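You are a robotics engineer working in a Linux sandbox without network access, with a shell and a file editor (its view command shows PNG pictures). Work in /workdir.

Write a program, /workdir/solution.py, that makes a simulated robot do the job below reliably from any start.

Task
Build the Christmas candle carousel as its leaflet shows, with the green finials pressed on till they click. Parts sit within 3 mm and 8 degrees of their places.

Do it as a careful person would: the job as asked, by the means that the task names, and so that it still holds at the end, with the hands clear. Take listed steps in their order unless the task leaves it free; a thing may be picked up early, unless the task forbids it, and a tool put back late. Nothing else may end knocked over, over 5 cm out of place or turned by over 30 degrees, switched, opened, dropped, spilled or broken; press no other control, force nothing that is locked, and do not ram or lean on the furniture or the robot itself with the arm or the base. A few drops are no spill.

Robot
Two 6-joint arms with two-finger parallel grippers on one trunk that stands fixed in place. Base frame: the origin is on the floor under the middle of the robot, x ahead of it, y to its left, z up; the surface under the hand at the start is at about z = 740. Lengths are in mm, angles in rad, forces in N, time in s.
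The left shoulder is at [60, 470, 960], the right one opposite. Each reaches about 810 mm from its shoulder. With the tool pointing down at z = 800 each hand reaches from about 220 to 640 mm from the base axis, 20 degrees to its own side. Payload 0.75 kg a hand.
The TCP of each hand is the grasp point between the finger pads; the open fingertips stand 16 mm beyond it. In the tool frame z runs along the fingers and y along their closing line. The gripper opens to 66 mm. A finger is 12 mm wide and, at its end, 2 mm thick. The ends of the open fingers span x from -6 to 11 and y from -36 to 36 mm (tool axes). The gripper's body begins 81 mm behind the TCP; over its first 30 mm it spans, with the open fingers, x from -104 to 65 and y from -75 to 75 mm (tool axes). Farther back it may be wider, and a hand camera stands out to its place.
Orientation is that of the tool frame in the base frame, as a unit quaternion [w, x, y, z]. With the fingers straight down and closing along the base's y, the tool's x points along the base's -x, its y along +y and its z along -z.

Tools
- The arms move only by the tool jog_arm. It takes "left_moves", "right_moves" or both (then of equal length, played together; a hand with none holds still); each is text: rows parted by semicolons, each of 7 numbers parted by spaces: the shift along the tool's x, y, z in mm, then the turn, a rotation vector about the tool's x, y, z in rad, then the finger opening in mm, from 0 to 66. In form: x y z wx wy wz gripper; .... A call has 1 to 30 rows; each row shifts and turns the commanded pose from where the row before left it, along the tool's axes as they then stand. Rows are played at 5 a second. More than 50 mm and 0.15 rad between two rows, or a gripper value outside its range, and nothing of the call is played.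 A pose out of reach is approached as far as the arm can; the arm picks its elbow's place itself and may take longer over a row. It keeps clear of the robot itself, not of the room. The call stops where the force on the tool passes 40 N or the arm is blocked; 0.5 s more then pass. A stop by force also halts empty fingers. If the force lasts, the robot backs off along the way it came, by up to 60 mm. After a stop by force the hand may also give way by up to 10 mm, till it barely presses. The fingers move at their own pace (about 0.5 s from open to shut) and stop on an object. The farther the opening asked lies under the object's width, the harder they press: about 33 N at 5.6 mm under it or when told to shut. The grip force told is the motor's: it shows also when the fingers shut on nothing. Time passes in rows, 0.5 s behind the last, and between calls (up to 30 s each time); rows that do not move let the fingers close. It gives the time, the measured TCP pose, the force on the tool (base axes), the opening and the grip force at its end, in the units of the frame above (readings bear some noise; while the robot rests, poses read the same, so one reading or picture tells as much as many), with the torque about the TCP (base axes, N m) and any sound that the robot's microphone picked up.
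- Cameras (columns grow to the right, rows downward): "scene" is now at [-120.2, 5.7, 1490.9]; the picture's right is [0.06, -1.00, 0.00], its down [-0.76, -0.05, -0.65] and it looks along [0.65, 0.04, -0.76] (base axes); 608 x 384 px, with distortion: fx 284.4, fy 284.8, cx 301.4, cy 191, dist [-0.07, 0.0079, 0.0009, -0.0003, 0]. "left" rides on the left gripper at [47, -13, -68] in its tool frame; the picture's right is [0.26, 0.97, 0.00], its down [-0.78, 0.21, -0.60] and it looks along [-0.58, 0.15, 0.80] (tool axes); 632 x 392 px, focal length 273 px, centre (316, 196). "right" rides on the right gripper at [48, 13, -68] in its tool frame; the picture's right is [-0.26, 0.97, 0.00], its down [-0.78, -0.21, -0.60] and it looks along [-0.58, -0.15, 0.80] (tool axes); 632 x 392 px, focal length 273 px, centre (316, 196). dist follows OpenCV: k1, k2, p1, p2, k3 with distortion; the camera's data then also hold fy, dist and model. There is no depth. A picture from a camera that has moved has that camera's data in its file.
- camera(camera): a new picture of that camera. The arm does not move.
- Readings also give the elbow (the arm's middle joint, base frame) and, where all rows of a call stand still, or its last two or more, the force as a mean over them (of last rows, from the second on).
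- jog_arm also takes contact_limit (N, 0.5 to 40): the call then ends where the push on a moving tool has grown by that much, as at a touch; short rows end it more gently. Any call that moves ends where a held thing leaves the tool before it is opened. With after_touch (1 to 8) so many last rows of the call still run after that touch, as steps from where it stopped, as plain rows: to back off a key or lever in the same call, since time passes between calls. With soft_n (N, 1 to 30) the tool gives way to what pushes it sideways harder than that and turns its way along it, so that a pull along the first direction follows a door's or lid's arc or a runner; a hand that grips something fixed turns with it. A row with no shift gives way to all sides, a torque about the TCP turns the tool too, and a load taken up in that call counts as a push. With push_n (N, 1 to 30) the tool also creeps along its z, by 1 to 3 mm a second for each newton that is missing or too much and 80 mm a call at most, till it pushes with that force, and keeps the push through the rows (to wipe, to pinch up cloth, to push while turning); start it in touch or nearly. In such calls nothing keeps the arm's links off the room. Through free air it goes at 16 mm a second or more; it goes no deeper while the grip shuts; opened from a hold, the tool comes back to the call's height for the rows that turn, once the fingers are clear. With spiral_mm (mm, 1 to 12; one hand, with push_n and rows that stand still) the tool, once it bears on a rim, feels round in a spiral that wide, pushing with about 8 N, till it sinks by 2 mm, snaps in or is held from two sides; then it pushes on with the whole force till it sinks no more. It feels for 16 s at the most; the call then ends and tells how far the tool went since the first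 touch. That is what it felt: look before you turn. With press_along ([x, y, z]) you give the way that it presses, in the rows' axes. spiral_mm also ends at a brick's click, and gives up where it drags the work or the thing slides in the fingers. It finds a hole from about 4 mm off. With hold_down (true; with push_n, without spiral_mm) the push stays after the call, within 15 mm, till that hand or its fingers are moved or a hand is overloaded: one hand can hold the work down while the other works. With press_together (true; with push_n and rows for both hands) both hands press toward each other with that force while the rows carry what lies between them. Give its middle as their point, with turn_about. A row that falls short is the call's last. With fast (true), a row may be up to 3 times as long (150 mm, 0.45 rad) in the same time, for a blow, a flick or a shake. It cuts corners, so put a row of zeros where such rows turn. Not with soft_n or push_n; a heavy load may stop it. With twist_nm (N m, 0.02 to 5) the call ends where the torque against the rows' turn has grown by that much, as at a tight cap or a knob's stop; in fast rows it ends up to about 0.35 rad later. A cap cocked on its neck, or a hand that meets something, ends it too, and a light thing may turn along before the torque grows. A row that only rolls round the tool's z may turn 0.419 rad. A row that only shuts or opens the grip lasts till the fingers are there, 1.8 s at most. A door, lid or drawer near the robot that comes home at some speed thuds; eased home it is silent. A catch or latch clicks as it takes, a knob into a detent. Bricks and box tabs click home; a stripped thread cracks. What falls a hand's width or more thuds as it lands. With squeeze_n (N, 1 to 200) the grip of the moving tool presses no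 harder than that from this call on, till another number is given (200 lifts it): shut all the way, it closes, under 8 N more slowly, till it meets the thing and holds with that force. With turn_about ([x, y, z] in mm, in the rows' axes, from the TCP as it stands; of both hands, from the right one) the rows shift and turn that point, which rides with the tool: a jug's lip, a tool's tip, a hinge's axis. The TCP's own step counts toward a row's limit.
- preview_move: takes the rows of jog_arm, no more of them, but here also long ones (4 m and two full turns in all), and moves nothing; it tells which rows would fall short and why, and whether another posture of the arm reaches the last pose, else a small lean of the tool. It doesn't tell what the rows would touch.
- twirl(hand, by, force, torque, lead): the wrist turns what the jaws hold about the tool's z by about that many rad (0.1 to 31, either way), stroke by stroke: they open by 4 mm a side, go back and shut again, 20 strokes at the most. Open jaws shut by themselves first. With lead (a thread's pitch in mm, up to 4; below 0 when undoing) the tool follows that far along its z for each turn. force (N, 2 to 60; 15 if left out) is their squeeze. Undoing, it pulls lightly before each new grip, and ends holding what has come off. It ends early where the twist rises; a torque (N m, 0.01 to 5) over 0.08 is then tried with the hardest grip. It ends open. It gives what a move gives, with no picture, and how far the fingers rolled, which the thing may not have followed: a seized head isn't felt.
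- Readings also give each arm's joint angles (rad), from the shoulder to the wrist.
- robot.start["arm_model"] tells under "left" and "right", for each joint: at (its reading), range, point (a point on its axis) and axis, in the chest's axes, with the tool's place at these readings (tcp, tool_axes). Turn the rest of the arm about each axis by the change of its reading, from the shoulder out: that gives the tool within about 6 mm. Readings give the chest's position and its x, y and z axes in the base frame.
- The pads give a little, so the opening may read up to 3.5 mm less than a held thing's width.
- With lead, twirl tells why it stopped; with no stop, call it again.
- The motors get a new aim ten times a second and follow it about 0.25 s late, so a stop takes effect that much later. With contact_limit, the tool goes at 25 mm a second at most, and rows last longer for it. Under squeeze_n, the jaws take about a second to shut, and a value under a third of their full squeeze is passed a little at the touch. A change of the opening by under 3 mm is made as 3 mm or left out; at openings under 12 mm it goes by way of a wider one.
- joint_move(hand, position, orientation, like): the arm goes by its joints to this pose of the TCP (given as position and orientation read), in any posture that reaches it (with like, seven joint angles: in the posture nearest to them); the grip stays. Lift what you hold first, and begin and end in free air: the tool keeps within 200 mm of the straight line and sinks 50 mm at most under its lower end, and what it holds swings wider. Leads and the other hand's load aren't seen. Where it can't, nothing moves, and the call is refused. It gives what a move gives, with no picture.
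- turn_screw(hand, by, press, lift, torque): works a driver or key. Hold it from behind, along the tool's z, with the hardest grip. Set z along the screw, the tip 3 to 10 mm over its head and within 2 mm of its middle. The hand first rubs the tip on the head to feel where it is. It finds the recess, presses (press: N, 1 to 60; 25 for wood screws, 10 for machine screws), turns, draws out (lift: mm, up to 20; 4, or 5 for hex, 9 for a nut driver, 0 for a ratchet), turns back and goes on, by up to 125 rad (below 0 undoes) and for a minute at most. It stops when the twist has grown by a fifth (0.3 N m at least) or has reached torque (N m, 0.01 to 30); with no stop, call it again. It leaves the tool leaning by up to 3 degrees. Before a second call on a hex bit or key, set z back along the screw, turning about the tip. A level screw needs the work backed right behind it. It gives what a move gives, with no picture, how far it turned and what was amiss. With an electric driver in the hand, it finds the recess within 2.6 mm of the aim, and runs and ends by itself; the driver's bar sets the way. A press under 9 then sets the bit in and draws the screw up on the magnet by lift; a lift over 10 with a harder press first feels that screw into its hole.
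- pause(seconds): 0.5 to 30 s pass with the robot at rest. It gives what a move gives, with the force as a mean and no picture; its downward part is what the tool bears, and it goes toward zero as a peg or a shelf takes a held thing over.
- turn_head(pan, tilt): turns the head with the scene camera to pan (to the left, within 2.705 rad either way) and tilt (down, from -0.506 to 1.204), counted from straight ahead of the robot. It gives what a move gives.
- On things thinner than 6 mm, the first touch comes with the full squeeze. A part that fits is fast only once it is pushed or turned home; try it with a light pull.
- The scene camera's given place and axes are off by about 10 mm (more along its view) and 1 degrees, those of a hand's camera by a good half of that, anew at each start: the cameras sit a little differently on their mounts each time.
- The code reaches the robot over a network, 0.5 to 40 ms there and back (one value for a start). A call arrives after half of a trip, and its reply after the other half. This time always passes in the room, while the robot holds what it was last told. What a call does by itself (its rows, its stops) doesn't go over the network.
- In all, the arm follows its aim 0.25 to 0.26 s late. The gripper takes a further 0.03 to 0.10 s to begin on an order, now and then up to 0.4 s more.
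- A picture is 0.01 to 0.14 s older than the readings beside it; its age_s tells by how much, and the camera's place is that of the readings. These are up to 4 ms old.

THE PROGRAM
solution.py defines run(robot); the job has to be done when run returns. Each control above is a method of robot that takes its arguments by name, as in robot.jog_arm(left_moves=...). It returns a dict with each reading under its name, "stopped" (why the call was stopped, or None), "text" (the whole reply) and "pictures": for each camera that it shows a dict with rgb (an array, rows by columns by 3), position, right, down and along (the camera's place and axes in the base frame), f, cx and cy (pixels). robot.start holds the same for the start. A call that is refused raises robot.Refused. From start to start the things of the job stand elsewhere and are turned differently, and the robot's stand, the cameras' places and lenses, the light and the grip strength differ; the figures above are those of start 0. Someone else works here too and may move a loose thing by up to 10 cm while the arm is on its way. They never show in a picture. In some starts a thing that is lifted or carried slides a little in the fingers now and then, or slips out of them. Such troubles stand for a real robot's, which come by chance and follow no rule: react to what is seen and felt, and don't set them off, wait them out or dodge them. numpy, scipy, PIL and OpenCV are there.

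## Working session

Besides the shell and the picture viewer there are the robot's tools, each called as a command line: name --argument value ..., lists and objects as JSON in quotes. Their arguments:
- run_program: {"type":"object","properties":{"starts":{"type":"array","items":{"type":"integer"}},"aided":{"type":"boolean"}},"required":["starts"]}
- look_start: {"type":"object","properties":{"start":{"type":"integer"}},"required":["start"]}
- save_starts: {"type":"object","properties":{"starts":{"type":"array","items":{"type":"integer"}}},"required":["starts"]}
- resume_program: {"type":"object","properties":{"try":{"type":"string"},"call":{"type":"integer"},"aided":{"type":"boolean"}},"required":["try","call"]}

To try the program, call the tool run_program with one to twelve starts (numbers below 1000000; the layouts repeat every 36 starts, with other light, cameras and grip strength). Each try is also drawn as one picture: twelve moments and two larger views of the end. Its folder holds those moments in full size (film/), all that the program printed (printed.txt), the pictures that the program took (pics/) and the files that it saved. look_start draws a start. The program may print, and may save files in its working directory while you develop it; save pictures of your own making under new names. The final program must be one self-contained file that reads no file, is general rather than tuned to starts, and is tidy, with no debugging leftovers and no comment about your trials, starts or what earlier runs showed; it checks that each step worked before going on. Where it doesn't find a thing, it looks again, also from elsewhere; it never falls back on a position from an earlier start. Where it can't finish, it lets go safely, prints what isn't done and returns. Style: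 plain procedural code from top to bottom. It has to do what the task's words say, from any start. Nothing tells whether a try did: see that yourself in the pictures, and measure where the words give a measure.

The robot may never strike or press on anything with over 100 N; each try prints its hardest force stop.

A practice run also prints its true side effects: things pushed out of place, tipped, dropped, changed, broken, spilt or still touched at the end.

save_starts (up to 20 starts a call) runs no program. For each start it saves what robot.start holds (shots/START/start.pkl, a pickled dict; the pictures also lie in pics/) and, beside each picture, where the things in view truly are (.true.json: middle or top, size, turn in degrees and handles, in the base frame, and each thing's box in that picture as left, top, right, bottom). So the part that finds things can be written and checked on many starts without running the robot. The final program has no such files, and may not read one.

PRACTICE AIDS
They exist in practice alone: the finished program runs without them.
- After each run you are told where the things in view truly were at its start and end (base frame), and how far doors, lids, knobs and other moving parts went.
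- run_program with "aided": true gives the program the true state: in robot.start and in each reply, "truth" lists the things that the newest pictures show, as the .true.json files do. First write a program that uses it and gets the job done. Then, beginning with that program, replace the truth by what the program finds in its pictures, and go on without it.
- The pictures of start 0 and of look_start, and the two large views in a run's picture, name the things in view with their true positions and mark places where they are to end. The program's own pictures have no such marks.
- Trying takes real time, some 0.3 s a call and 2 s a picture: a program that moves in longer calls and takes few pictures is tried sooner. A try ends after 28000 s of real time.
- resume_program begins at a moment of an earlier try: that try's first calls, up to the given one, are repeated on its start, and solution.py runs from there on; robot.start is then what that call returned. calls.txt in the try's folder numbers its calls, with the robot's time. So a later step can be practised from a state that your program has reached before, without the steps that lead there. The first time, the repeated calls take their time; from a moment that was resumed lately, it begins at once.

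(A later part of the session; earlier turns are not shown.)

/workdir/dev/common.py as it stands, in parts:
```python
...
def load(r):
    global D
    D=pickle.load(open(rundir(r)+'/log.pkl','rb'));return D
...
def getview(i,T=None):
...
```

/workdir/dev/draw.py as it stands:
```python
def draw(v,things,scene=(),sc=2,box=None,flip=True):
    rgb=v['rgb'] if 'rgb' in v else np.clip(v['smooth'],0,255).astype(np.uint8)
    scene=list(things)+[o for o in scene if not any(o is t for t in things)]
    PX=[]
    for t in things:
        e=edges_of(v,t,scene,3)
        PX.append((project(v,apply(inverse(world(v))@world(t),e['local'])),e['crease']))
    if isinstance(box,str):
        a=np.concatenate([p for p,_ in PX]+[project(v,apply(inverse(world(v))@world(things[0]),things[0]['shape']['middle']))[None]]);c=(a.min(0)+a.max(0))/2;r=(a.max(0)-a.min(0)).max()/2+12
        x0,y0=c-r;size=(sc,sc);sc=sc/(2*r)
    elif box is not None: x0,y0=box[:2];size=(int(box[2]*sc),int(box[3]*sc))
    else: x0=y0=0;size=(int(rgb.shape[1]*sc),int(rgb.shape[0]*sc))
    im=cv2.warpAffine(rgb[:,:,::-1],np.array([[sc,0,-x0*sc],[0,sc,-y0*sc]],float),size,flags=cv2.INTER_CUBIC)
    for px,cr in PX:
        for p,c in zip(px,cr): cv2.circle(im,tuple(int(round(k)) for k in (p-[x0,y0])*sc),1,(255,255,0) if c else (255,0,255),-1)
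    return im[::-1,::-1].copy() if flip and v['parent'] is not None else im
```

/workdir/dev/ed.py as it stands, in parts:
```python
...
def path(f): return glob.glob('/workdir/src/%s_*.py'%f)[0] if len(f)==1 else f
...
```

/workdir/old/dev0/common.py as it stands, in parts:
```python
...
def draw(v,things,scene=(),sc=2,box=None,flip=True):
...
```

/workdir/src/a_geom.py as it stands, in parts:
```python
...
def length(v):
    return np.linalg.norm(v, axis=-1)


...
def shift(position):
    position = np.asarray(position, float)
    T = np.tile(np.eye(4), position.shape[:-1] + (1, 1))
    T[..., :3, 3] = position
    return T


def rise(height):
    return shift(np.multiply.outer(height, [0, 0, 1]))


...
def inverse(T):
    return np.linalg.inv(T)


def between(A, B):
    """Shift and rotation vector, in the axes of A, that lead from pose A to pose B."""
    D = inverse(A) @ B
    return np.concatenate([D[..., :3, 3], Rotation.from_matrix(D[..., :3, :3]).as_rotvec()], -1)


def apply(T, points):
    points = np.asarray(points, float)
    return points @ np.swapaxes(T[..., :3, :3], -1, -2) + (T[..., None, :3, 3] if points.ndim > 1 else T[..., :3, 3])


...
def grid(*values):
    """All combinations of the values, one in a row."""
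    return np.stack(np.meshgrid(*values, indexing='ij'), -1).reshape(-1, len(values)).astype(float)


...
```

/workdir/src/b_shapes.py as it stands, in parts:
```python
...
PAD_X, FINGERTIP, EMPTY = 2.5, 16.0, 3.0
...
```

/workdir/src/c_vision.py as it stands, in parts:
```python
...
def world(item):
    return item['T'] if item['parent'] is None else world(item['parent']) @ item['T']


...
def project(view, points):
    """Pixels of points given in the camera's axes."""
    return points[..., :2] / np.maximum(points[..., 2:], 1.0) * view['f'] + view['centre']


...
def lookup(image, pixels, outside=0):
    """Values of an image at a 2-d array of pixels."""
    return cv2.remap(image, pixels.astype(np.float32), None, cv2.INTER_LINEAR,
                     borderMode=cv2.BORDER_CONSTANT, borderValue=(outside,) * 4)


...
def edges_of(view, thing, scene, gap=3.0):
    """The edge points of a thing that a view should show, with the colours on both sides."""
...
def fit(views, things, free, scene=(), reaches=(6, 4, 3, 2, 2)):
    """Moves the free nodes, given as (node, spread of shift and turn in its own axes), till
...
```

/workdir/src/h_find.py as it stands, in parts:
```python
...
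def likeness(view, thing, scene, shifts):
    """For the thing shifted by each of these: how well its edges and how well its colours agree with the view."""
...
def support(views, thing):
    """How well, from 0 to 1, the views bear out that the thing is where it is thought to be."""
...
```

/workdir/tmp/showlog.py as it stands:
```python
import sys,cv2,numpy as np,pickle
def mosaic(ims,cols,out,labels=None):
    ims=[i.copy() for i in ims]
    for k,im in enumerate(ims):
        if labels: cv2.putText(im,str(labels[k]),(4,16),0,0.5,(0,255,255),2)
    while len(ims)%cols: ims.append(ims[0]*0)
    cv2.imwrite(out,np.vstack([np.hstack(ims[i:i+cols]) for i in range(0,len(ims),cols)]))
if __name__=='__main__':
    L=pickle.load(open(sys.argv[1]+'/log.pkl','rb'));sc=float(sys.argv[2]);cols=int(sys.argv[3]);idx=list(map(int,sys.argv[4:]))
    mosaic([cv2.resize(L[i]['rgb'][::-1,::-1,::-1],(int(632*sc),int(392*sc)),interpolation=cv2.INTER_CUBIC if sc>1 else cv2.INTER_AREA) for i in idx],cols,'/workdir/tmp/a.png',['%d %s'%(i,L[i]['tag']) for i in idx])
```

```bash
cd /workdir && cat src/h_find.py
```

```text
# ---------------------------------------------------------------- finding things

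def describe(count, colour, heart, tilts=(0,), spins=(0,), depth=0, proof=0.45):
    """A kind of thing: how many there are, its main colour and the height of that colour's middle, the tilts (degrees)
    in which it may rest, the turns about its axis that look different, how deep it may stand in a hole, and how well
    pictures must bear it out."""
    return dict(count=count, colour=colour, heart=heart, tilts=np.radians(tilts), spins=np.array(spins), depth=depth,
                proof=proof)


KINDS = dict(base=describe(1, WOOD, 17, spins=around(8, np.pi / 2)),
             board=describe(1, WOOD, 18, spins=around(30, np.pi)),
             rack=describe(1, WOOD, 18, spins=around(15, np.pi / 2)),
             leaflet=describe(1, PALE, 150, proof=0.4),
             cross=describe(1, RED, 11, spins=around(12, np.pi / 2), proof=0.4),
             rotor=describe(1, RED, 18, spins=around(5, np.pi / 4), proof=0.33),
             platform=describe(1, WOOD, 40, (0, 15, 37, 106), around(8, 2 * np.pi / 3), depth=11.5),
             pillar=describe(4, WOOD, 85, (0, 9, 50, 72, 90), depth=11.8, proof=0.7),
             candle=describe(4, CREAM, 37, (0, 15, 70, 90), depth=11.8, proof=0.58),
             singer=describe(3, RED, 14, (0, 91.5, 36, 62, 118, 145)),
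             finial=describe(4, GREEN, 10, (0, 99, 50, 140, 180)))
UPRIGHT = 0.4  # a part that leans by less than this still stands in its hole
TOOL_DOUBT = np.array([0.6, 0.6, 0.6, 0.002, 0.002, 0.002])


def standing_on(kind, T, floor):
    """The pose T, raised or lowered till a thing of this kind touches the floor."""
    radius, height = SHAPES[kind]['cones'][:, 4:6].T
    return rise(floor - (height * T[2, 2] - radius * np.sin(lean(T))).min(initial=0) - T[2, 3]) @ T


def stances(kind):
    """The ways in which a thing of this kind may rest on a floor at height 0."""
    about, found = KINDS[kind], []
    for tilt in about['tilts']:
        headings = around(int(np.sin(tilt) * (8 + SHAPES[kind]['reach'] / 2))) if tilt else about['spins']
        floors = {0, -about['depth'] * (tilt < UPRIGHT)}
        found += [standing_on(kind, rz(a) @ ry(tilt), floor) for a in headings for floor in floors]
    return np.array(found)


def every(kind):
    return [thing for thing in THINGS if thing['kind'] == kind]


def in_place(kind):
    return [part for part in every(kind) if part['seated']]


def the(kind):
    return every(kind)[0]


def make_thing(kind, T, parent=None):
    return node(T, SHAPES[kind], parent, kind=kind, seated=False, sure=False, presses=0, rescues=0)


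def heart(thing):
    return apply(world(thing), [0, 0, KINDS[thing['kind']]['heart']])


def loosely(thing, sideways, upward, tilt, spin):
    """A thing with the spread of its pose, given in the room's axes, as fit wants it."""
    axes = np.kron(np.eye(2), world(thing)[:3, :3])
    return thing, axes.T @ np.diag(np.square([sideways, sideways, upward, tilt, tilt, spin])) @ axes


def backdrop():
    return SURROUNDINGS[:1] + THINGS


def skin_of(view, thing, edges, scene):
    """Points on a thing that the view should show, with their colours."""
    T = inverse(world(view)) @ world(thing)
    pixels = project(view, apply(T, edges['local']))
    rays = sight(view, grid(*np.linspace(pixels.min(0), pixels.max(0), 16)[1:-1].T))
    depth, colour, owner = cast_all(view, scene, rays)
    return apply(inverse(T), rays[owner == 0] * depth[owner == 0, None]), colour[owner == 0]


def likeness(view, thing, scene, shifts):
    """For the thing shifted by each of these: how well its edges and how well its colours agree with the view."""
    scene = [thing] + [other for other in scene if other is not thing]
    edges = edges_of(view, thing, scene, 5.0)
    if len(edges['local']) < 6:
        return np.zeros((2, len(shifts)))
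    skin, colours = skin_of(view, thing, edges, scene)
    to_camera = inverse(world(view))
    moved = (shifts @ to_camera[:3, :3].T).astype(np.float32)
    on_edge, on_skin = (project(view, apply(to_camera @ world(thing), points).astype(np.float32)[:, None] + moved)
                        for points in (edges['local'], skin))
    seen = in_sight(view, on_skin)
    agree = (seen & (value_at(view['colours'], on_skin) >> colours[:, None])).sum(0)
    return np.array([edge_scores(view, edges, on_edge), agree / (0.7 * seen.sum(0) + 0.3 * len(skin) + 1)])


def covered_by(view, things, margin):
    """Which pixels of the view these things cover."""
    height, width = view['free'].shape
    rows, columns = np.arange(1, height, 3), np.arange(1, width, 3)
    owner = cast_all(view, things, sight(view, grid(rows, columns)[:, ::-1]))[2].reshape(len(rows), len(columns))
    covered = cv2.resize((owner >= 0).astype(np.float32), (width, height))
    return cv2.dilate(covered, np.ones((2 * margin + 1,) * 2)) > 0.5


def on_level(view, pixels, height):
    """Where the rays of these pixels meet a level plane."""
    camera = world(view)
    rays = sight(view, pixels) @ camera[:3, :3].T
    return camera[:3, 3] + rays * (height - camera[2, 3]) / np.minimum(rays[:, 2:], -1e-3)


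def flat_things():
    return every('base') + every('rack') + every('board')


def floor_under(points):
    """Height of the table, board or base under the points."""
    return TABLE_TOP + BOARD * (distances(points * [1, 1, 0] + [0, 0, TABLE_TOP + 14], flat_things()) < 1)


def sunk(thing):
    """How deep a thing seems to stick in the floor under it."""
    return (standing_on(thing['kind'], world(thing), floor_under(heart(thing))) - world(thing))[2, 3]


def oddness(part):
    """What a part's score loses if it seems to stick deep in the table, in a board or in the surroundings."""
    T = world(part)
    return 0.25 * ((standing_on(part['kind'], T, TABLE_TOP) - T)[2, 3] > 6
                   or lean(T) < UPRIGHT and sunk(part) > KINDS[part['kind']]['depth'] + 6
                   or distances(heart(part), SURROUNDINGS[1:]) == 0)


def guesses(view, kind, middle, reach):
    """The poses, with their scores, in which the view is most like showing one more thing of this kind."""
    about, poses = KINDS[kind], stances(kind)
    hearts = apply(poses, [0, 0, about['heart']])
    view = dict(view, free=view['free'] & ~covered_by(view, resting(*flat_things()), 1))
    mask = (view['colours'] >> about['colour']) & view['free']
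    mask = cv2.morphologyEx(cv2.morphologyEx(mask, cv2.MORPH_OPEN, np.ones((3, 3))), cv2.MORPH_CLOSE, np.ones((13, 13)))
    pixels = np.argwhere(mask[::2, ::2])[:, ::-1] * 2
    tile = pixels // 60 @ [1, 100]
    found = []
    for floor in (TABLE_TOP, TABLE_TOP + BOARD) if kind in STEPS else (TABLE_TOP,):
        places = on_level(view, pixels, floor + np.median(hearts[:, 2]))
        inside = (np.abs(places[:, :2] - middle) < reach).all(1)
        for number in np.unique(tile[inside & (floor_under(places) == floor)]):
            for stance, to_heart in zip(poses, hearts):
                feet = on_level(view, pixels[inside & (tile == number)], floor + to_heart[2]) - to_heart
                thing = make_thing(kind, shift(feet.mean(0)) @ stance)
                edges, colours = likeness(view, thing, SURROUNDINGS[:1] + flat_things(), feet - feet.mean(0))
                score = edges * colours ** 2
                found.append((score.max(), shift(feet[score.argmax()]) @ stance))
    return sorted(found, key=lambda guess: -guess[0])[:60]


def seek(view, thing, sideways, upward=0, spins=(0,)):
    """The pose near a thing's own at which the view is most like showing it."""
    T = world(thing)
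    step = max(2 * length(T[:3, 3] - world(view)[:3, 3]) / view['f'], sideways / 14)
    across = np.arange(-sideways, sideways + step / 2, step)
    shifts = grid(across, across, np.linspace(-upward, upward, 2 * int(upward / step / 2) + 1))
    best, best_score = T, 0
    for spin in spins:
        trial = node(shift(T[:3, 3]) @ rz(spin) @ shift(-T[:3, 3]) @ T, thing['shape'])
        edges, colours = likeness(view, trial, [other for other in backdrop() if other is not thing], shifts)
        score = edges * colours ** 2 * (1 - 0.1 * (length(shifts) / sideways) ** 2)
        if score.max() > best_score:
            best, best_score = shift(shifts[score.argmax()]) @ trial['T'], score.max()
    return best


def support(views, thing):
    """How well, from 0 to 1, the views bear out that the thing is where it is thought to be."""
    scene = [thing] + [other for other in backdrop() if other is not thing]
    total, weights = 0.0, 0.2
    for view in views:
        edges = edges_of(view, thing, scene)
        if len(edges['local']):
            pixels = project(view, apply(inverse(world(view)) @ world(thing), edges['local']))
            offset, distinct = find_edges(view, edges, pixels, 3)
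            hits = np.average(np.minimum(1.5 * distinct, 1) * np.clip(2 - np.abs(offset), 0, 1),
                              weights=np.where(edges['crease'], 0.2, 1))
            weight = min(len(pixels) / 60, 2)
            total += weight * hits * min(1.15 * likeness(view, thing, scene, np.zeros((1, 3)))[1, 0], 1)
            weights += weight
    return total / weights


def best_views(views, thing, count):
    scene = [thing] + [other for other in backdrop() if other is not thing]
    return sorted(views, key=lambda view: -len(edges_of(view, thing, scene, 5.0)['local']))[:count]


def refine(views, thing):
    """Fits a resting thing to the views that show it best, and returns how well they bear it out."""
    tilt = 0.003 if thing['kind'] not in STEPS else 0.02 if lean(world(thing)) < 0.05 else 0.15
    views = best_views(views, thing, 5)
    fit(views[:4], [thing], [loosely(thing, 6, 1 + 15 * tilt, tilt, 0.3)], backdrop(), (6, 4, 3, 2))
    return support(views, thing)


def track(views, thing, reach, spins=(0,)):
    """Looks for a known thing within reach of its place; tells whether it is there, and then notes its pose."""
    start = thing['T']
    trials = [(min(KINDS[thing['kind']]['proof'] - 0.05, 0.42), start)]
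    for view in best_views(views, thing, 2):
        hang(thing, thing['parent'], seek(view, thing, reach, 0, spins))
        trials.append((refine(views, thing), thing['T']))
        thing['T'] = start
    thing['T'] = max(trials, key=lambda trial: trial[0])[1]
    dbg('track', thing['kind'], [round(t[0], 2) for t in trials[1:]], heart(thing), 'by', thing['T'][:3, 3] - start[:3, 3])
    return thing['T'] is not start


def missing(kind):
    return KINDS[kind]['count'] - len(every(kind))


def candidates(view, views, kind, middle, reach):
    """Things of a kind that this view may show, the one that all the views bear out best first."""
    found = []
    for score, T in guesses(view, kind, middle, reach):
        thing = make_thing(kind, T)
        if score > 0.17 and len(found) < 20 and sum(length(heart(thing) - heart(other)) < 20 for _, other in found) < 7:
            refine([view], thing)
            found.append((refine(views, thing) - oddness(thing), thing))
    return sorted(found, key=lambda entry: -entry[0])


def table_area():
    """The middle and the half lengths of the table's part on which things may lie."""
    return the('base')['home']['T'][:2, 3] + [0, 70], np.array([230, 520])


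def spot(view, views, kind):
    """Adds the missing things of a kind that this view shows; returns the best of the doubtful ones, if any."""
    taken, doubtful = [], []
    for score, thing in candidates(view, views, kind, *table_area()):
        ray = unit(apply(inverse(world(view)), [heart(thing)]))
        if missing(kind) and distances(heart(thing), resting()) > 2 and cast_all(view, taken, ray)[2] < 0:
            dbg(score > 0.3 and ('spot', kind, heart(thing).round(), np.degrees(lean(thing['T'])).round(), score))
            if score > KINDS[kind]['proof']:
                taken.append(thing)
                THINGS.append(thing)
            elif score > max(0.6 * KINDS[kind]['proof'], 0.28):
                doubtful.append(dict(thing, promise=score))
    return doubtful[:1]


def stock_rack(views):
    """Adds the pillars and candles in the rack's holes, whichever way round the rack lies."""
    stocks = [[make_thing(kind, rz(a) @ shift([x, y, BOARD - KINDS[kind]['depth']]), the('rack'))
               for kind, x in (('pillar', 81), ('candle', 27)) for y in (-81, -27, 27, 81)] for a in around(4)]
    THINGS.extend(max(stocks, key=lambda stock: sum(support(views, thing) for thing in stock)))


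def look_closely(part):
    """Looks at a part from two sides, and keeps it among the things only if it is there. Returns the views."""
    kind, middle, views, azimuth = part['kind'], heart(part), [], None
    for slope in (1.2, 0.7):
        with suppress(Trouble):
            views.append(view_of(middle, (150, 190, 240, 300), slope, azimuth=azimuth, ignored=[part]))
            azimuth = heading(middle - world(views[0])[:3, 3]) + np.array([-1.4, 1.4])
    score = refine(views, part) - oddness(part) if track(views, part, 15) else 0
    proof = KINDS[kind]['proof'] - 0.05
    needed = 0 if among(part, THINGS) and lean(world(part)) < UPRIGHT else proof
    THINGS[:] = [thing for thing in THINGS if thing is not part]
    for view in views if score < 0.75 or kind == 'finial' else []:
        for better, other in candidates(view, views, kind, middle[:2], 35)[:1]:
            if better > max(score, proof):
                score = better
                hang(part, None, other['T'])
    dbg('examine', kind, heart(part), np.degrees(lean(world(part))), score, 'moved', heart(part) - middle)
    dbg_draw('examine', views, [part])
    if score > needed:
        part['sure'] = True
        THINGS.append(part)
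    return views


def hunt(kinds, middle, views):
    """Looks the table over, first round the middle, till no thing of these kinds is missing."""
    cells = grid(*(np.arange(place - half + 20, place + half - 10, 20) for place, half in zip(*table_area())), [0])
    cells[:, 2] = floor_under(cells) + 10
    unseen = 0.01 + np.exp(-(length(cells[:, :2] - middle[:2]) / 150) ** 2)
    nearness = np.exp(-(length(cells[:, None] - cells) / 50) ** 2)
    used, doubtful, tried = 0, [], []
    for number in range(20):
        for view in views[used:]:
            for kind in filter(missing, kinds):
                doubtful += spot(view, views, kind)
            points = apply(inverse(world(view)), cells)
            shown = in_sight(view, project(view, points)) & (cast_all(view, THINGS, unit(points))[0] > length(points))
            unseen *= 1 - shown * np.minimum(0.8, (200 / length(points)) ** 2)
        if not any(map(missing, kinds)):
            return
        used = len(views)
        doubtful = [part for part in doubtful
                    if missing(part['kind']) and distances(heart(part), resting() + tried) > 5]
        if doubtful and number % 2 == 0:
            doubtful.sort(key=lambda part: part['promise'] - length(heart(part) - middle) / 1500)
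            tried.append(doubtful.pop())
            views += look_closely(tried[-1])
        else:
            best = np.argmax(nearness @ unseen * np.sqrt(unseen))
            sights = cells[np.argsort(-nearness[best] * unseen)[:3]]
            unseen *= 1 - 0.4 * nearness[best]
            with suppress(Trouble):
                views.append(view_of(cells[best], (200, 240, 290, 340), (1.3, 0.9)[number % 2], sights=sights))
    raise Trouble('not to be found: ' + ', '.join(filter(missing, kinds)))


def examine(part):
    """Makes sure of where a part is."""
    hunt([part['kind']], heart(part), look_closely(part))


def find_cloth(views):
    """Adds to the surroundings the space that looks yellow from all sides."""
    cells = grid(range(260, 760, 16), range(-560, 860, 16), TABLE_TOP + np.arange(10, 110, 10))
    seen, yellow = np.zeros((2, len(cells)))
    for view in views:
        mask = cv2.morphologyEx((view['colours'] >> YELLOW) & 1, cv2.MORPH_CLOSE, np.ones((15, 15)))
        pixels = project(view, apply(inverse(world(view)), cells))
        seen += in_sight(view, pixels)
        yellow += in_sight(view, pixels) & value_at(cv2.morphologyEx(mask, cv2.MORPH_OPEN, np.ones((11, 11))), pixels)
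    solid = (yellow >= np.maximum(0.8 * seen, 3)) & (floor_under(cells) == TABLE_TOP)
    filled = cells[np.minimum.accumulate(solid.reshape(-1, 10), 1).ravel()]
    columns = {(x, y): (x, y, 0, 0, 11, TABLE_TOP, z + 5) for x, y, z in filled}
    dbg('cloth', len(columns), len(columns) and (filled.min(0), filled.max(0)))
    if columns:
        SURROUNDINGS.append(node(np.eye(4), make_shape(bulk=list(columns.values()))))
```

```bash
cd /workdir/dev && export OMP_NUM_THREADS=1 && cat > t_mount2.py <<'E'
from common import *
import common
def find(view,nominal):
    tool,trials=view['parent'],[]
    for depth in range(-30,31,6):
        view['T']=nominal@rise(depth)
        shifts=grid(range(-15,16),range(-15,16),(-2,0,2))
        edges,colours=likeness(view,tool,[],-shifts@world(view)[:3,:3].T)
        view['T']=view['T']@shift(shifts[np.argmax(edges*colours)])
        fit([view],[tool],[(view,[5,5,5,0.006,0.006,0.006])],reaches=(8,6,4,3,2,2))
        left=np.arange(view['free'].shape[1])<project(view,apply(inverse(view['T']),[0,0,FINGERTIP]))[0]
        trials.append((min(support([dict(view,free=view['free']&half)],tool) for half in (left,~left)),view['T'],tool['share']))
    return sorted(trials,key=lambda t:-t[0])
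dirs=sorted(glob.glob('/workdir/runs/0[23]*'))
dirs=[d for d in dirs if os.path.exists(d+'/log.pkl')][::-1]
done=set()
dirs=[d for d in dirs if not(d.split('start')[1] in done or done.add(d.split('start')[1]))]
for d in dirs[int(sys.argv[1])::2]:
    try: D=common.D=pickle.load(open(d+'/log.pkl','rb'))
    except Exception: continue
    for dr in D['draws']:
        if dr['tag']!='fingers': continue
        i,T=dr['views'][0];vd=D['views'][i];v=getview(i);v['free'][4:-4,4:-4]=True
        used=inverse(v['parent']['T'])@T
        t=time.time();tr=find(v,vd['mount']);b=tr[0]
        other=[x[0] for x in tr if length((x[1]-b[1])[:3,3])>2.5]
        print(d[14:],vd['arm'],'%.2f %.2f n%d other %.2f'%(b[0],b[2],len(tr)-len(other),max(other,default=0)),(between(vd['mount'],b[1])*[1,1,1,1e3,1e3,1e3]).round(1),'diff %.1f'%length(apply(inverse(used),[0,0,16])-apply(inverse(b[1]),[0,0,16])),'t %.1f'%(time.time()-t),flush=True)
E
(timeout 560 python3 t_mount2.py 0 > /tmp/m0.txt 2>&1 &  timeout 560 python3 t_mount2.py 1 > /tmp/m1.txt 2>&1; wait); cat /tmp/m0.txt /tmp/m1.txt > /tmp/m.txt; wc -l /tmp/m.txt; sort -k3 /tmp/m.txt | head -14; echo; grep -v "diff 0\.[0-4]" /tmp/m.txt; echo; sort -k7 -r /tmp/m.txt | head -5
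```

```text
151 /tmp/m.txt
031_start216 left 0.45 0.52 n2 other 0.44 [ 7.2  7.2 -7.8 -0.4 -0.5 10.7] diff 0.7 t 1.1
027_start129 right 0.47 0.50 n1 other 0.39 [ -1.    2.6  -6.6  -4.1   3.4 -15. ] diff 0.8 t 1.4
033_start364 right 0.49 0.55 n2 other 0.43 [-0.8  0.1  8.   3.5 -1.2 -2.9] diff 1.2 t 1.2
033_start219 right 0.50 0.37 n1 other 0.44 [-2.  -0.5  7.4 -3.5 -6.4  8.7] diff 1.9 t 1.1
021_start5 right 0.50 0.51 n1 other 0.47 [ 7.3  6.  -0.3  0.8 -6.6  7.9] diff 0.1 t 1.2
026_start114 right 0.50 0.54 n1 other 0.37 [ 2.7 -1.9  6.3 -2.3 -2.3 -7.4] diff 1.2 t 1.2
029_start173 left 0.51 0.52 n2 other 0.41 [-6.  -3.4  1.3 -8.9  6.5 -0.2] diff 0.9 t 1.3
029_start193 left 0.52 0.50 n2 other 0.50 [-1.1  1.2 -1.3 -1.4  2.6  7.2] diff 0.9 t 1.2
029_start202 right 0.52 0.55 n2 other 0.50 [  3.2   7.4  -2.   -5.5 -10.3  -2.6] diff 0.1 t 1.2
033_start242 left 0.52 0.56 n2 other 0.49 [ -1.9   4.5  22.2 -14.    2.7  -1.1] diff 15.5 t 1.2
033_start253 right 0.52 0.57 n1 other 0.51 [ 4.4  6.4  1.  -7.6  2.4  7.7] diff 0.1 t 1.2
025_start107 right 0.52 0.57 n2 other 0.40 [ 4.5 -3.2  3.5 -7.4 -1.7 -5.3] diff 0.2 t 1.3
033_start242 left 0.52 0.59 n2 other 0.51 [ -2.2   4.5  22.2 -12.6   5.8  -2.6] diff 7.2 t 1.1
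025_start105 left 0.53 0.41 n1 other 0.51 [-4.8 -7.5 19.8 -8.3  6.5  4.7] diff 20.4 t 1.3

033_start364 left 0.63 0.65 n2 other 0.61 [ 1.5 -6.7 -2.7 -5.3  1.3 -6.2] diff 1.3 t 1.3
033_start364 right 0.49 0.55 n2 other 0.43 [-0.8  0.1  8.   3.5 -1.2 -2.9] diff 1.2 t 1.2
033_start328 left 0.68 0.69 n2 other 0.60 [-0.6  4.2 -0.8 -6.5 -1.8 10.5] diff 0.9 t 1.2
033_start328 right 0.63 0.60 n1 other 0.54 [-9.8  0.2  9.1  0.3 13.7 -5.6] diff 11.1 t 1.2
033_start248 left 0.64 0.63 n1 other 0.57 [ -5.6  -1.3  24.5 -11.6  17.1 -16. ] diff 14.6 t 1.1
033_start242 left 0.59 0.68 n2 other 0.47 [ -1.8   4.9  21.9 -11.9   1.9   1.8] diff 15.5 t 1.2
033_start242 left 0.52 0.56 n2 other 0.49 [ -1.9   4.5  22.2 -14.    2.7  -1.1] diff 15.5 t 1.2
033_start242 left 0.52 0.59 n2 other 0.51 [ -2.2   4.5  22.2 -12.6   5.8  -2.6] diff 7.2 t 1.1
033_start242 right 0.61 0.58 n2 other 0.58 [ 0.1  2.5  1.1  2.4 -4.3 -4.1] diff 2.3 t 1.1
033_start219 left 0.65 0.67 n1 other 0.65 [  2.    1.1  19.2 -10.8   1.2   1.1] diff 0.9 t 1.1
033_start219 right 0.50 0.37 n1 other 0.44 [-2.  -0.5  7.4 -3.5 -6.4  8.7] diff 1.9 t 1.1
033_start217 right 0.56 0.55 n2 other 0.51 [ -5.7   1.1   1.7   2.2  11.2 -20.6] diff 10.0 t 1.2
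031_start216 left 0.45 0.52 n2 other 0.44 [ 7.2  7.2 -7.8 -0.4 -0.5 10.7] diff 0.7 t 1.1
031_start211 left 0.63 0.64 n2 other 0.61 [-0.1  5.3  3.9 -4.   7.8 -6. ] diff 0.8 t 1.1
031_start211 right 0.65 0.68 n1 other 0.63 [  8.7  -6.3  20.  -10.3 -11.8   0.8] diff 20.1 t 1.1
031_start209 left 0.60 0.68 n1 other 0.58 [ 1.5 -5.5 27.1 -1.5  6.  -4.9] diff 19.4 t 1.2
031_start209 right 0.53 0.58 n2 other 0.52 [  2.9   2.7   6.2 -18.2  11.5  -0.4] diff 6.1 t 1.2
030_start271 right 0.56 0.54 n1 other 0.53 [ -3.5  -1.1   9.1   0.7   9.1 -21.4] diff 8.7 t 1.1
030_start229 left 0.60 0.68 n1 other 0.56 [ -5.9  -3.6  20.2  -9.8  12.7 -12.7] diff 21.4 t 1.2
030_start229 right 0.53 0.59 n2 other 0.46 [  3.    5.7  10.   -4.  -16.    9.8] diff 1.0 t 1.1
030_start215 right 0.66 0.67 n1 other 0.56 [  6.1 -10.1  17.6   4.5 -12.   20.5] diff 19.1 t 1.2
030_start213 right 0.59 0.61 n2 other 0.57 [ -4.7   2.    0.3  -3.5  11.6 -12.4] diff 8.2 t 1.3
030_start204 left 0.73 0.73 n1 other 0.67 [-2.  -3.6 27.   3.7  1.2 -7.7] diff 19.0 t 1.3
030_start204 right 0.67 0.69 n1 other 0.53 [  0.7  -6.6  17.8 -10.1 -12.    4.7] diff 19.1 t 1.2
029_start202 left 0.59 0.57 n2 other 0.52 [-0.2  2.6 -2.  -3.7  1.1  5.6] diff 0.7 t 1.1
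029_start195 left 0.56 0.52 n1 other 0.40 [ 0.  -7.   7.4 -1.   3.8  5.9] diff 0.9 t 1.1
029_start195 right 0.64 0.62 n2 other 0.63 [-1.2  3.9  3.2 -9.9 -0.3  0.6] diff 1.2 t 1.1
029_start184 left 0.54 0.55 n2 other 0.40 [  1.    1.6  -9.2 -10.4   6.3   9.5] diff 0.7 t 1.2
029_start173 left 0.51 0.52 n2 other 0.41 [-6.  -3.4  1.3 -8.9  6.5 -0.2] diff 0.9 t 1.3
029_start173 right 0.57 0.65 n2 other 0.39 [  4.    5.   15.7  -6.5 -11.1   2.7] diff 1.1 t 1.2
029_start171 right 0.61 0.66 n3 other 0.50 [ 0.1  5.1 -5.5  0.2 -5.3 -2.9] diff 0.6 t 1.2
028_start168 left 0.61 0.62 n3 other 0.55 [-5.7  2.7 -5.2 -8.1  1.1  9. ] diff 0.7 t 1.2
028_start168 right 0.59 0.59 n2 other 0.52 [ 6.4  0.1 -4.3  1.8 -2.1 -2.4] diff 1.0 t 1.2
028_start163 right 0.57 0.55 n2 other 0.52 [-8.4  3.5 14.7 -0.8  7.8  5.3] diff 11.5 t 1.2
028_start148 right 0.65 0.62 n1 other 0.58 [-5.5 -4.9 21.9 -3.5 -7.   2.7] diff 21.2 t 1.3
028_start142 left 0.61 0.61 n3 other 0.48 [  4.5  -0.2  -6.2 -12.9   4.8  -7.4] diff 0.7 t 1.3
028_start140 right 0.62 0.68 n2 other 0.61 [ 1.6  3.4  0.1 -7.3 -4.6  8. ] diff 1.0 t 1.3
028_start138 left 0.56 0.47 n1 other 0.55 [-5.5 -2.5  7.7  4.6 11.7 11. ] diff 1.3 t 1.3
028_start138 right 0.57 0.63 n2 other 0.52 [ 4.4  4.  -4.2 -3.  -1.5  7.8] diff 1.2 t 1.3
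027_start132 left 0.66 0.71 n1 other 0.56 [-8.  -3.6 26.1 -4.7 14.5 -2.4] diff 20.9 t 1.2
027_start132 right 0.65 0.65 n2 other 0.44 [ 3.6  0.8  9.   2.8  1.3 -2.3] diff 0.6 t 1.3
027_start130 left 0.71 0.76 n1 other 0.66 [-11.3  -6.4  21.9  -5.3  16.6  -4.9] diff 19.4 t 1.3
027_start126 right 0.61 0.67 n2 other 0.58 [  0.6   6.8  -4.2 -11.2  -1.1  -7.5] diff 1.0 t 1.3
026_start116 left 0.63 0.65 n1 other 0.51 [-5.8 -7.4 22.2 -1.   3.3  0.8] diff 19.7 t 1.3
026_start116 right 0.63 0.68 n1 other 0.62 [ 3.  -3.7 22.   0.2 -1.6  3.5] diff 19.5 t 1.3
025_start111 left 0.56 0.58 n2 other 0.56 [  0.1   2.6 -13.   -3.3   3.8   7.2] diff 0.5 t 1.2
025_start108 right 0.57 0.50 n1 other 0.55 [-0.6 -3.4 22.1 -3.9 -4.8 -9.6] diff 22.4 t 1.3
025_start105 left 0.53 0.41 n1 other 0.51 [-4.8 -7.5 19.8 -8.3  6.5  4.7] diff 20.4 t 1.3
025_start105 right 0.60 0.59 n1 other 0.56 [ -7.9  -2.8   6.5   3.3  18.2 -14.3] diff 8.9 t 1.2
021_start5 left 0.59 0.67 n2 other 0.50 [-4.5 -3.6 13.8 -8.2  1.3 -1. ] diff 1.1 t 1.2
033_start343 left 0.63 0.59 n2 other 0.61 [ 0.2  1.2  5.5 -1.5 11.3  6.1] diff 0.8 t 1.3
033_start253 left 0.58 0.57 n1 other 0.50 [ -3.2   4.1   6.9 -12.7  12.6  -4. ] diff 0.5 t 1.2
033_start243 left 0.57 0.58 n2 other 0.49 [ -6.4   3.4   5.8 -12.5   6.   -7.8] diff 0.8 t 1.2
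033_start221 right 0.66 0.66 n2 other 0.63 [ 3.8  2.2  8.  -9.4  1.4  9. ] diff 1.1 t 1.2
033_start218 left 0.58 0.60 n2 other 0.55 [-1.6  4.  -2.  -1.8  3.  -2. ] diff 1.1 t 1.2
033_start206 right 0.55 0.55 n2 other 0.54 [-0.8  1.3 -9.1 -2.5 -6.1  2. ] diff 1.0 t 1.1
031_start307 left 0.53 0.52 n2 other 0.50 [  6.6   3.2   0.1  -1.  -11.7   6.6] diff 9.1 t 1.2
031_start307 right 0.66 0.72 n1 other 0.63 [ 1.5 -2.4 23.9 -8.6 -6.7  5.8] diff 21.0 t 1.2
031_start256 left 0.66 0.70 n1 other 0.51 [ 2.2 -4.3 25.3 -0.3 -0.9  7. ] diff 20.0 t 1.2
031_start256 right 0.56 0.53 n2 other 0.53 [ 1.9 -4.7  8.7 -5.6 -8.5 -2.3] diff 1.1 t 1.2
031_start212 left 0.62 0.64 n1 other 0.57 [-3.3 -6.5 21.5 -0.1  8.   2. ] diff 19.3 t 1.2
031_start210 left 0.55 0.55 n2 other 0.53 [-0.7  3.4 -7.2 -0.4  0.9  1.8] diff 0.6 t 1.1
031_start210 right 0.57 0.54 n2 other 0.41 [ -1.3  -3.1   3.4 -13.4  -6.   -7.4] diff 0.5 t 1.1
031_start208 left 0.57 0.59 n2 other 0.52 [ 1.3  6.  -2.2 -3.9 -3.5  7.2] diff 1.3 t 1.2
031_start208 right 0.61 0.65 n1 other 0.59 [  7.4  -4.3  18.7 -11.1 -13.3   9. ] diff 20.5 t 1.1
030_start238 left 0.59 0.57 n2 other 0.58 [ 2.8  0.7 -7.5 -5.5  2.9  2.2] diff 0.6 t 1.1
030_start238 right 0.65 0.65 n3 other 0.65 [ -1.8   4.    5.3 -10.5  -4.4  -5.5] diff 0.7 t 1.2
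030_start231 left 0.61 0.62 n1 other 0.46 [-2.3  5.7 11.9 -2.7  4.5 -6.5] diff 0.8 t 1.1
030_start231 right 0.57 0.70 n1 other 0.51 [  4.    7.5  11.6 -19.4  -5.5   0.5] diff 0.7 t 1.2
030_start220 left 0.57 0.56 n1 other 0.51 [  3.3  -1.9   9.2   0.4 -13.2  16. ] diff 9.4 t 1.2
030_start220 right 0.59 0.59 n3 other 0.47 [-2.2  4.5 -0.2  2.   4.4 -0.9] diff 0.8 t 1.2
030_start214 left 0.60 0.59 n1 other 0.57 [  8.   -0.5   5.7  -7.9 -21.   19. ] diff 9.8 t 1.2
030_start203 left 0.58 0.59 n1 other 0.55 [-0.1 -5.5 15.7 -6.7  4.5 -6.9] diff 19.8 t 1.4
030_start203 right 0.62 0.67 n1 other 0.50 [ 3.9 -7.6 23.3 -4.6 -4.  -3.2] diff 19.0 t 1.2
029_start199 right 0.65 0.65 n3 other 0.43 [ -3.8   1.1 -11.3  -3.1  -3.   -6.9] diff 1.0 t 1.2
029_start193 left 0.52 0.50 n2 other 0.50 [-1.1  1.2 -1.3 -1.4  2.6  7.2] diff 0.9 t 1.2
029_start193 right 0.62 0.59 n1 other 0.53 [  7.2   2.3  11.1 -16.6 -14.1   4.9] diff 2.4 t 1.1
029_start193 right 0.57 0.50 n1 other 0.54 [  7.3   2.1  11.5 -17.3 -14.6   4.6] diff 2.2 t 1.2
029_start176 left 0.70 0.76 n1 other 0.63 [-1.3 -3.4 25.8 -1.  12.  -7.8] diff 20.9 t 1.2
029_start176 right 0.62 0.64 n2 other 0.55 [-2.  -2.8  7.8  1.7  7.9 -6.5] diff 1.2 t 1.2
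029_start174 left 0.60 0.62 n1 other 0.51 [ -2.7  -6.   22.4 -11.1   6.3  -1.2] diff 19.0 t 1.2
029_start174 right 0.55 0.55 n1 other 0.53 [ -3.8  -4.6   5.4  -0.   17.  -14.4] diff 8.2 t 1.2
029_start172 left 0.63 0.65 n1 other 0.58 [ -5.8  -5.5  22.3 -10.6  11.1  -4.5] diff 19.2 t 1.2
029_start170 left 0.59 0.61 n3 other 0.51 [ -8.3   3.8 -12.2  -4.5   2.2   6.9] diff 1.1 t 1.3
029_start170 right 0.64 0.65 n3 other 0.52 [ -1.   -2.1 -11.8   2.3  -3.7 -10.2] diff 0.6 t 1.2
028_start166 right 0.58 0.56 n2 other 0.53 [ -0.1  -3.6 -10.5  -4.6  -1.4  -0.3] diff 1.3 t 1.2
028_start157 left 0.59 0.56 n1 other 0.48 [  3.9  -3.6  16.2  -7.  -18.8  18.2] diff 9.2 t 1.2
028_start143 left 0.59 0.58 n1 other 0.57 [-0.8  2.5 -0.4 -7.7 -0.9  9.5] diff 1.5 t 1.3
028_start141 left 0.58 0.61 n2 other 0.53 [-4.8  4.5 -5.6  0.1  5.2 10.2] diff 0.8 t 1.3
028_start141 right 0.65 0.71 n1 other 0.64 [  9.5  -2.6  23.1 -15.5 -21.8  26.4] diff 14.9 t 1.4
028_start139 right 0.57 0.55 n2 other 0.50 [ 6.7  0.5  2.4 -5.6 -0.3 -7.1] diff 0.5 t 1.3
028_start137 left 0.59 0.58 n3 other 0.59 [-4.9  4.3  0.9 -4.5  0.9  0.6] diff 1.2 t 1.3
027_start131 left 0.63 0.67 n2 other 0.60 [-5.  -4.  21.8 -1.  11.  -2.8] diff 20.6 t 1.3
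027_start131 right 0.63 0.63 n2 other 0.61 [ 0.9 -3.5 21.1 -0.6 -7.7  6.6] diff 20.1 t 1.2
027_start129 left 0.54 0.44 n2 other 0.44 [ 9.2 -1.4  9.7  3.  -0.   3.4] diff 1.3 t 1.3
027_start129 right 0.47 0.50 n1 other 0.39 [ -1.    2.6  -6.6  -4.1   3.4 -15. ] diff 0.8 t 1.4
026_start117 left 0.57 0.58 n1 other 0.51 [ -8.6  -9.6  16.3 -12.9   1.7   0.8] diff 19.2 t 1.4
026_start117 right 0.68 0.72 n1 other 0.66 [-1.  -2.2 23.7 -4.3 -0.7 -0.7] diff 20.4 t 1.3
026_start114 left 0.61 0.55 n1 other 0.54 [ 0.2  2.2 11.9 -5.2  3.2 -1.9] diff 1.5 t 1.3
026_start114 right 0.50 0.54 n1 other 0.37 [ 2.7 -1.9  6.3 -2.3 -2.3 -7.4] diff 1.2 t 1.2
026_start112 left 0.58 0.59 n1 other 0.49 [-5.6 -7.6 18.  -0.8  6.  -1.6] diff 19.0 t 1.3
026_start112 right 0.53 0.50 n1 other 0.52 [ -3.1  -3.4   9.2  -4.   13.2 -14.5] diff 9.3 t 1.3
025_start110 right 0.58 0.56 n2 other 0.58 [ 5.   3.3  3.3 -8.2 -2.9 -3.2] diff 0.5 t 1.3
025_start107 left 0.70 0.74 n1 other 0.67 [-3.8 -5.1 25.7 -1.6  9.8 -1.9] diff 19.5 t 1.2
025_start103 right 0.55 0.51 n2 other 0.46 [-0.2  2.8 -4.7  0.3 -4.3 -6.6] diff 0.6 t 1.2

025_start107 left 0.70 0.74 n1 other 0.67 [-3.8 -5.1 25.7 -1.6  9.8 -1.9] diff 19.5 t 1.2
030_start204 left 0.73 0.73 n1 other 0.67 [-2.  -3.6 27.   3.7  1.2 -7.7] diff 19.0 t 1.3
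027_start130 left 0.71 0.76 n1 other 0.66 [-11.3  -6.4  21.9  -5.3  16.6  -4.9] diff 19.4 t 1.3
026_start117 right 0.68 0.72 n1 other 0.66 [-1.  -2.2 23.7 -4.3 -0.7 -0.7] diff 20.4 t 1.3
030_start238 right 0.65 0.65 n3 other 0.65 [ -1.8   4.    5.3 -10.5  -4.4  -5.5] diff 0.7 t 1.2
```

```bash
cd /workdir/dev && export OMP_NUM_THREADS=1 && cat > t_mount3.py <<'E'
from common import *
import common
src=open('t_mount2.py').read().split("dirs=")[0];exec(src)
ims=[]
for r,arm in (('31_256','left'),('30_204','right'),('33_217','right')):
    D=common.D=load(r)
    for dr in D['draws']:
        if dr['tag']!='fingers': continue
        i,T=dr['views'][0];vd=D['views'][i]
        if vd['arm']!=arm: continue
        v=getview(i);v['free'][4:-4,4:-4]=True
        used=inverse(v['parent']['T'])@T
        b=find(v,vd['mount'])[0]
        for M in (used,b[1]):
            v['T']=M;ims.append(draw(v,[v['parent']],[],1.0))
mosaic(ims,2,'/workdir/tmp/a.png',['used','new']*3)
E
python3 t_mount3.py
```

```text
(no output)
```

View /workdir/tmp/a.png

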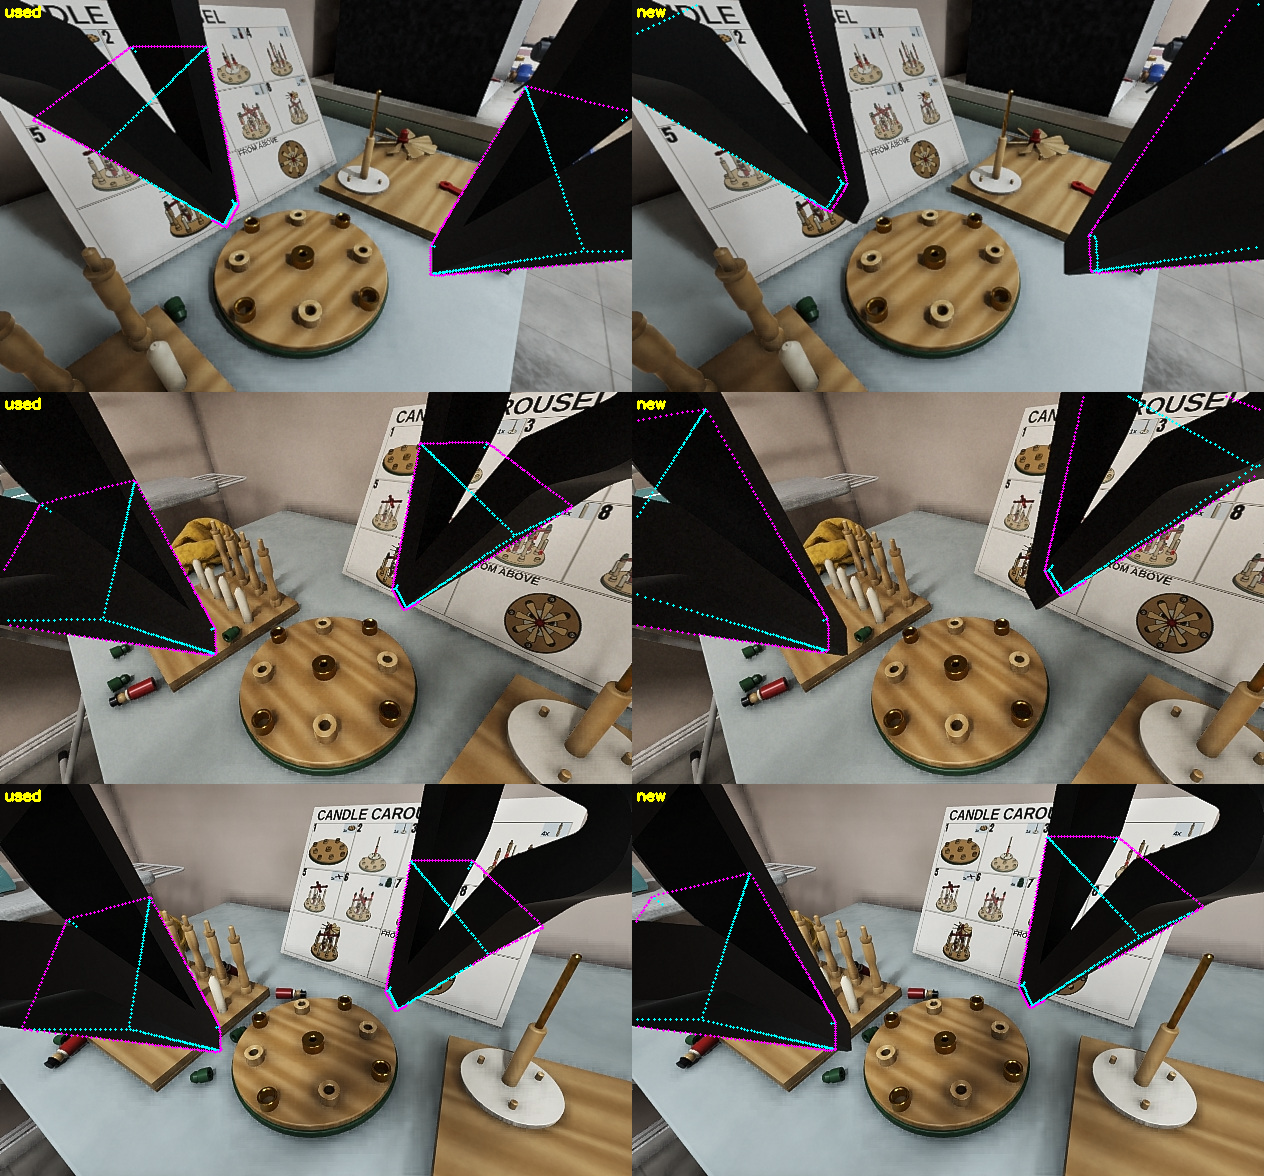

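```bash
cd /workdir/dev && export OMP_NUM_THREADS=1 && python3 - <<'E'
s=open('t_mount2.py').read()
i,j=s.index('def find('),s.index('dirs=')
s=s[:i]+'''def finger_contrast(view):
    edges = edges_of(view, view['parent'], [view['parent']])
    pixels = project(view, apply(inverse(view['T']), edges['local']))
    step = 2.5 * edges['outward'][:, None] * edges['normals']
    inside, outside = lookup(view['smooth'], np.array([pixels - step, pixels + step])).max(2)
    return np.average(outside > 1.5 * inside + 15, weights=1e-9 + (edges['outward'] != 0) * (edges['local'][:, 2] > -10))
def find(view,nominal):
    tool,trials=view['parent'],[]
    for depth in range(-30,31,6):
        view['T']=nominal@rise(depth)
        shifts=grid(range(-15,16),range(-15,16),(-2,0,2))
        edges,colours=likeness(view,tool,[],-shifts@world(view)[:3,:3].T)
        view['T']=view['T']@shift(shifts[np.argmax(edges*colours)])
        fit([view],[tool],[(view,[5,5,5,0.006,0.006,0.006])],reaches=(8,6,4,3,2,2))
        trials.append((finger_contrast(view),view['T'],tool['share']))
    return sorted(trials,key=lambda t:-t[0])
'''+s[j:]
open('t_mount2.py','w').write(s)
E
(timeout 560 python3 t_mount2.py 0 > /tmp/m0.txt 2>&1 &  timeout 560 python3 t_mount2.py 1 > /tmp/m1.txt 2>&1; wait); cat /tmp/m0.txt /tmp/m1.txt > /tmp/m.txt; wc -l /tmp/m.txt; sort -k3 /tmp/m.txt | head -12; echo; grep -v "diff [01]\." /tmp/m.txt | head -20; echo; sort -k7 -r /tmp/m.txt | head -5; grep -o "diff [0-9.]*" /tmp/m.txt | sort | uniq -c | tr '\n' ' '; grep -o " n[0-9]" /tmp/m.txt | sort | uniq -c
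```

```text
151 /tmp/m.txt
028_start163 right 0.76 0.58 n2 other 0.58 [-4.6  6.3  3.6 -3.5 -6.2 22.4] diff 0.4 t 1.2
033_start242 right 0.81 0.58 n2 other 0.65 [ 0.1  2.5  1.1  2.4 -4.3 -4.1] diff 2.3 t 1.2
026_start112 left 0.82 0.49 n1 other 0.82 [ -0.4  -4.    5.8  -4.5 -14.2  15.3] diff 6.7 t 1.2
029_start175 left 0.82 0.58 n2 other 0.47 [  0.7  -0.1  16.1 -15.3   0.5   2.1] diff 0.2 t 1.2
030_start235 right 0.84 0.67 n1 other 0.64 [-8.2  7.   4.1  0.9 -6.1  1.1] diff 0.0 t 1.3
026_start116 left 0.85 0.54 n2 other 0.59 [-4.4 -1.5  3.3  3.1 -0.6  9.6] diff 0.0 t 1.1
031_start216 left 0.86 0.52 n2 other 0.68 [ 7.2  7.2 -7.8 -0.4 -0.5 10.7] diff 0.7 t 1.2
033_start253 left 0.86 0.57 n1 other 0.55 [ -3.2   4.1   6.9 -12.7  12.6  -4. ] diff 0.5 t 1.2
029_start172 right 0.88 0.55 n1 other 0.68 [  9.1   1.8   6.1 -20.8   0.3   8.5] diff 0.1 t 1.2
033_start248 left 0.88 0.59 n2 other 0.67 [-1.2  4.5 11.5 -7.9  9.9 -2.1] diff 0.1 t 1.2
033_start206 right 0.89 0.55 n2 other 0.72 [-0.8  1.3 -9.1 -2.5 -6.1  2. ] diff 1.0 t 1.1
027_start129 left 0.90 0.44 n2 other 0.69 [ 9.2 -1.4  9.7  3.  -0.   3.4] diff 1.3 t 1.2

033_start364 right 0.99 0.51 n2 other 0.54 [-0.2 -0.4  8.8  4.3 -6.6  0.7] diff 2.2 t 1.2
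033_start248 right 0.96 0.23 n2 other 0.92 [ -2.4   5.5   0.4   1.6  -1.7 -11.6] diff 2.3 t 1.2
033_start242 left 0.99 0.68 n2 other 0.53 [ -1.8   4.9  21.9 -11.9   1.9   1.8] diff 15.5 t 1.2
033_start242 left 0.99 0.56 n2 other 0.51 [ -1.9   4.5  22.2 -14.    2.7  -1.1] diff 15.5 t 1.2
033_start242 left 0.96 0.59 n2 other 0.58 [ -2.2   4.5  22.2 -12.6   5.8  -2.6] diff 7.2 t 1.2
033_start242 right 0.81 0.58 n2 other 0.65 [ 0.1  2.5  1.1  2.4 -4.3 -4.1] diff 2.3 t 1.2
033_start217 right 0.98 0.56 n1 other 0.85 [-1.8  2.8 -5.9  4.  -5.  -5.6] diff 2.1 t 1.2
028_start142 left 0.95 0.47 n2 other 0.85 [ 4.8 -0.6 -4.7 -8.7  1.6 -7.7] diff 2.4 t 1.3
025_start108 right 0.99 0.54 n2 other 0.69 [ -1.3   1.8   5.3  -3.6  -8.3 -11.9] diff 5.0 t 1.2
021_start5 left 0.99 0.40 n2 other 0.70 [ -3.4  -3.9  15.1  -2.7 -10.   -5.9] diff 2.6 t 1.2
031_start256 left 0.97 0.45 n2 other 0.49 [2.9 0.8 8.3 0.1 2.9 4.2] diff 2.3 t 1.2
030_start238 right 0.99 0.11 n2 other 0.79 [-2.6  3.8  7.5 -0.2  3.2 -4.8] diff 3.0 t 1.3
029_start193 right 0.99 0.59 n1 other 0.86 [  7.2   2.3  11.1 -16.6 -14.1   4.9] diff 2.4 t 1.3
029_start193 right 0.99 0.50 n1 other 0.92 [  7.3   2.1  11.5 -17.3 -14.6   4.6] diff 2.2 t 1.3
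029_start176 right 0.98 0.57 n2 other 0.58 [-1.4 -3.2  8.7  1.8  3.1 -5.9] diff 2.2 t 1.2
026_start112 left 0.82 0.49 n1 other 0.82 [ -0.4  -4.    5.8  -4.5 -14.2  15.3] diff 6.7 t 1.2

029_start170 right 0.96 0.53 n2 other 0.93 [ -1.1  -2.4 -11.    2.3  -2.2  -9.4] diff 1.5 t 1.2
033_start248 right 0.96 0.23 n2 other 0.92 [ -2.4   5.5   0.4   1.6  -1.7 -11.6] diff 2.3 t 1.2
029_start193 right 0.99 0.50 n1 other 0.92 [  7.3   2.1  11.5 -17.3 -14.6   4.6] diff 2.2 t 1.3
028_start166 right 1.00 0.56 n2 other 0.90 [ -0.1  -3.6 -10.5  -4.6  -1.4  -0.3] diff 1.3 t 1.2
026_start113 left 0.95 0.65 n2 other 0.87 [-1.9  2.  -1.6  0.3 -1.9  6.5] diff 0.0 t 1.1
     22 diff 0.0      19 diff 0.1       3 diff 0.2       4 diff 0.3       8 diff 0.4       6 diff 0.5       7 diff 0.6      10 diff 0.7       8 diff 0.8       7 diff 0.9       7 diff 1.0       6 diff 1.1       6 diff 1.2       8 diff 1.3       2 diff 1.4       3 diff 1.5       3 diff 1.6       3 diff 1.7       1 diff 1.8       2 diff 1.9       2 diff 15.5       1 diff 2.1       3 diff 2.2       3 diff 2.3       2 diff 2.4       1 diff 2.6       1 diff 3.0       1 diff 5.0       1 diff 6.7       1 diff 7.2      28  n1
    122  n2
      1  n3
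```

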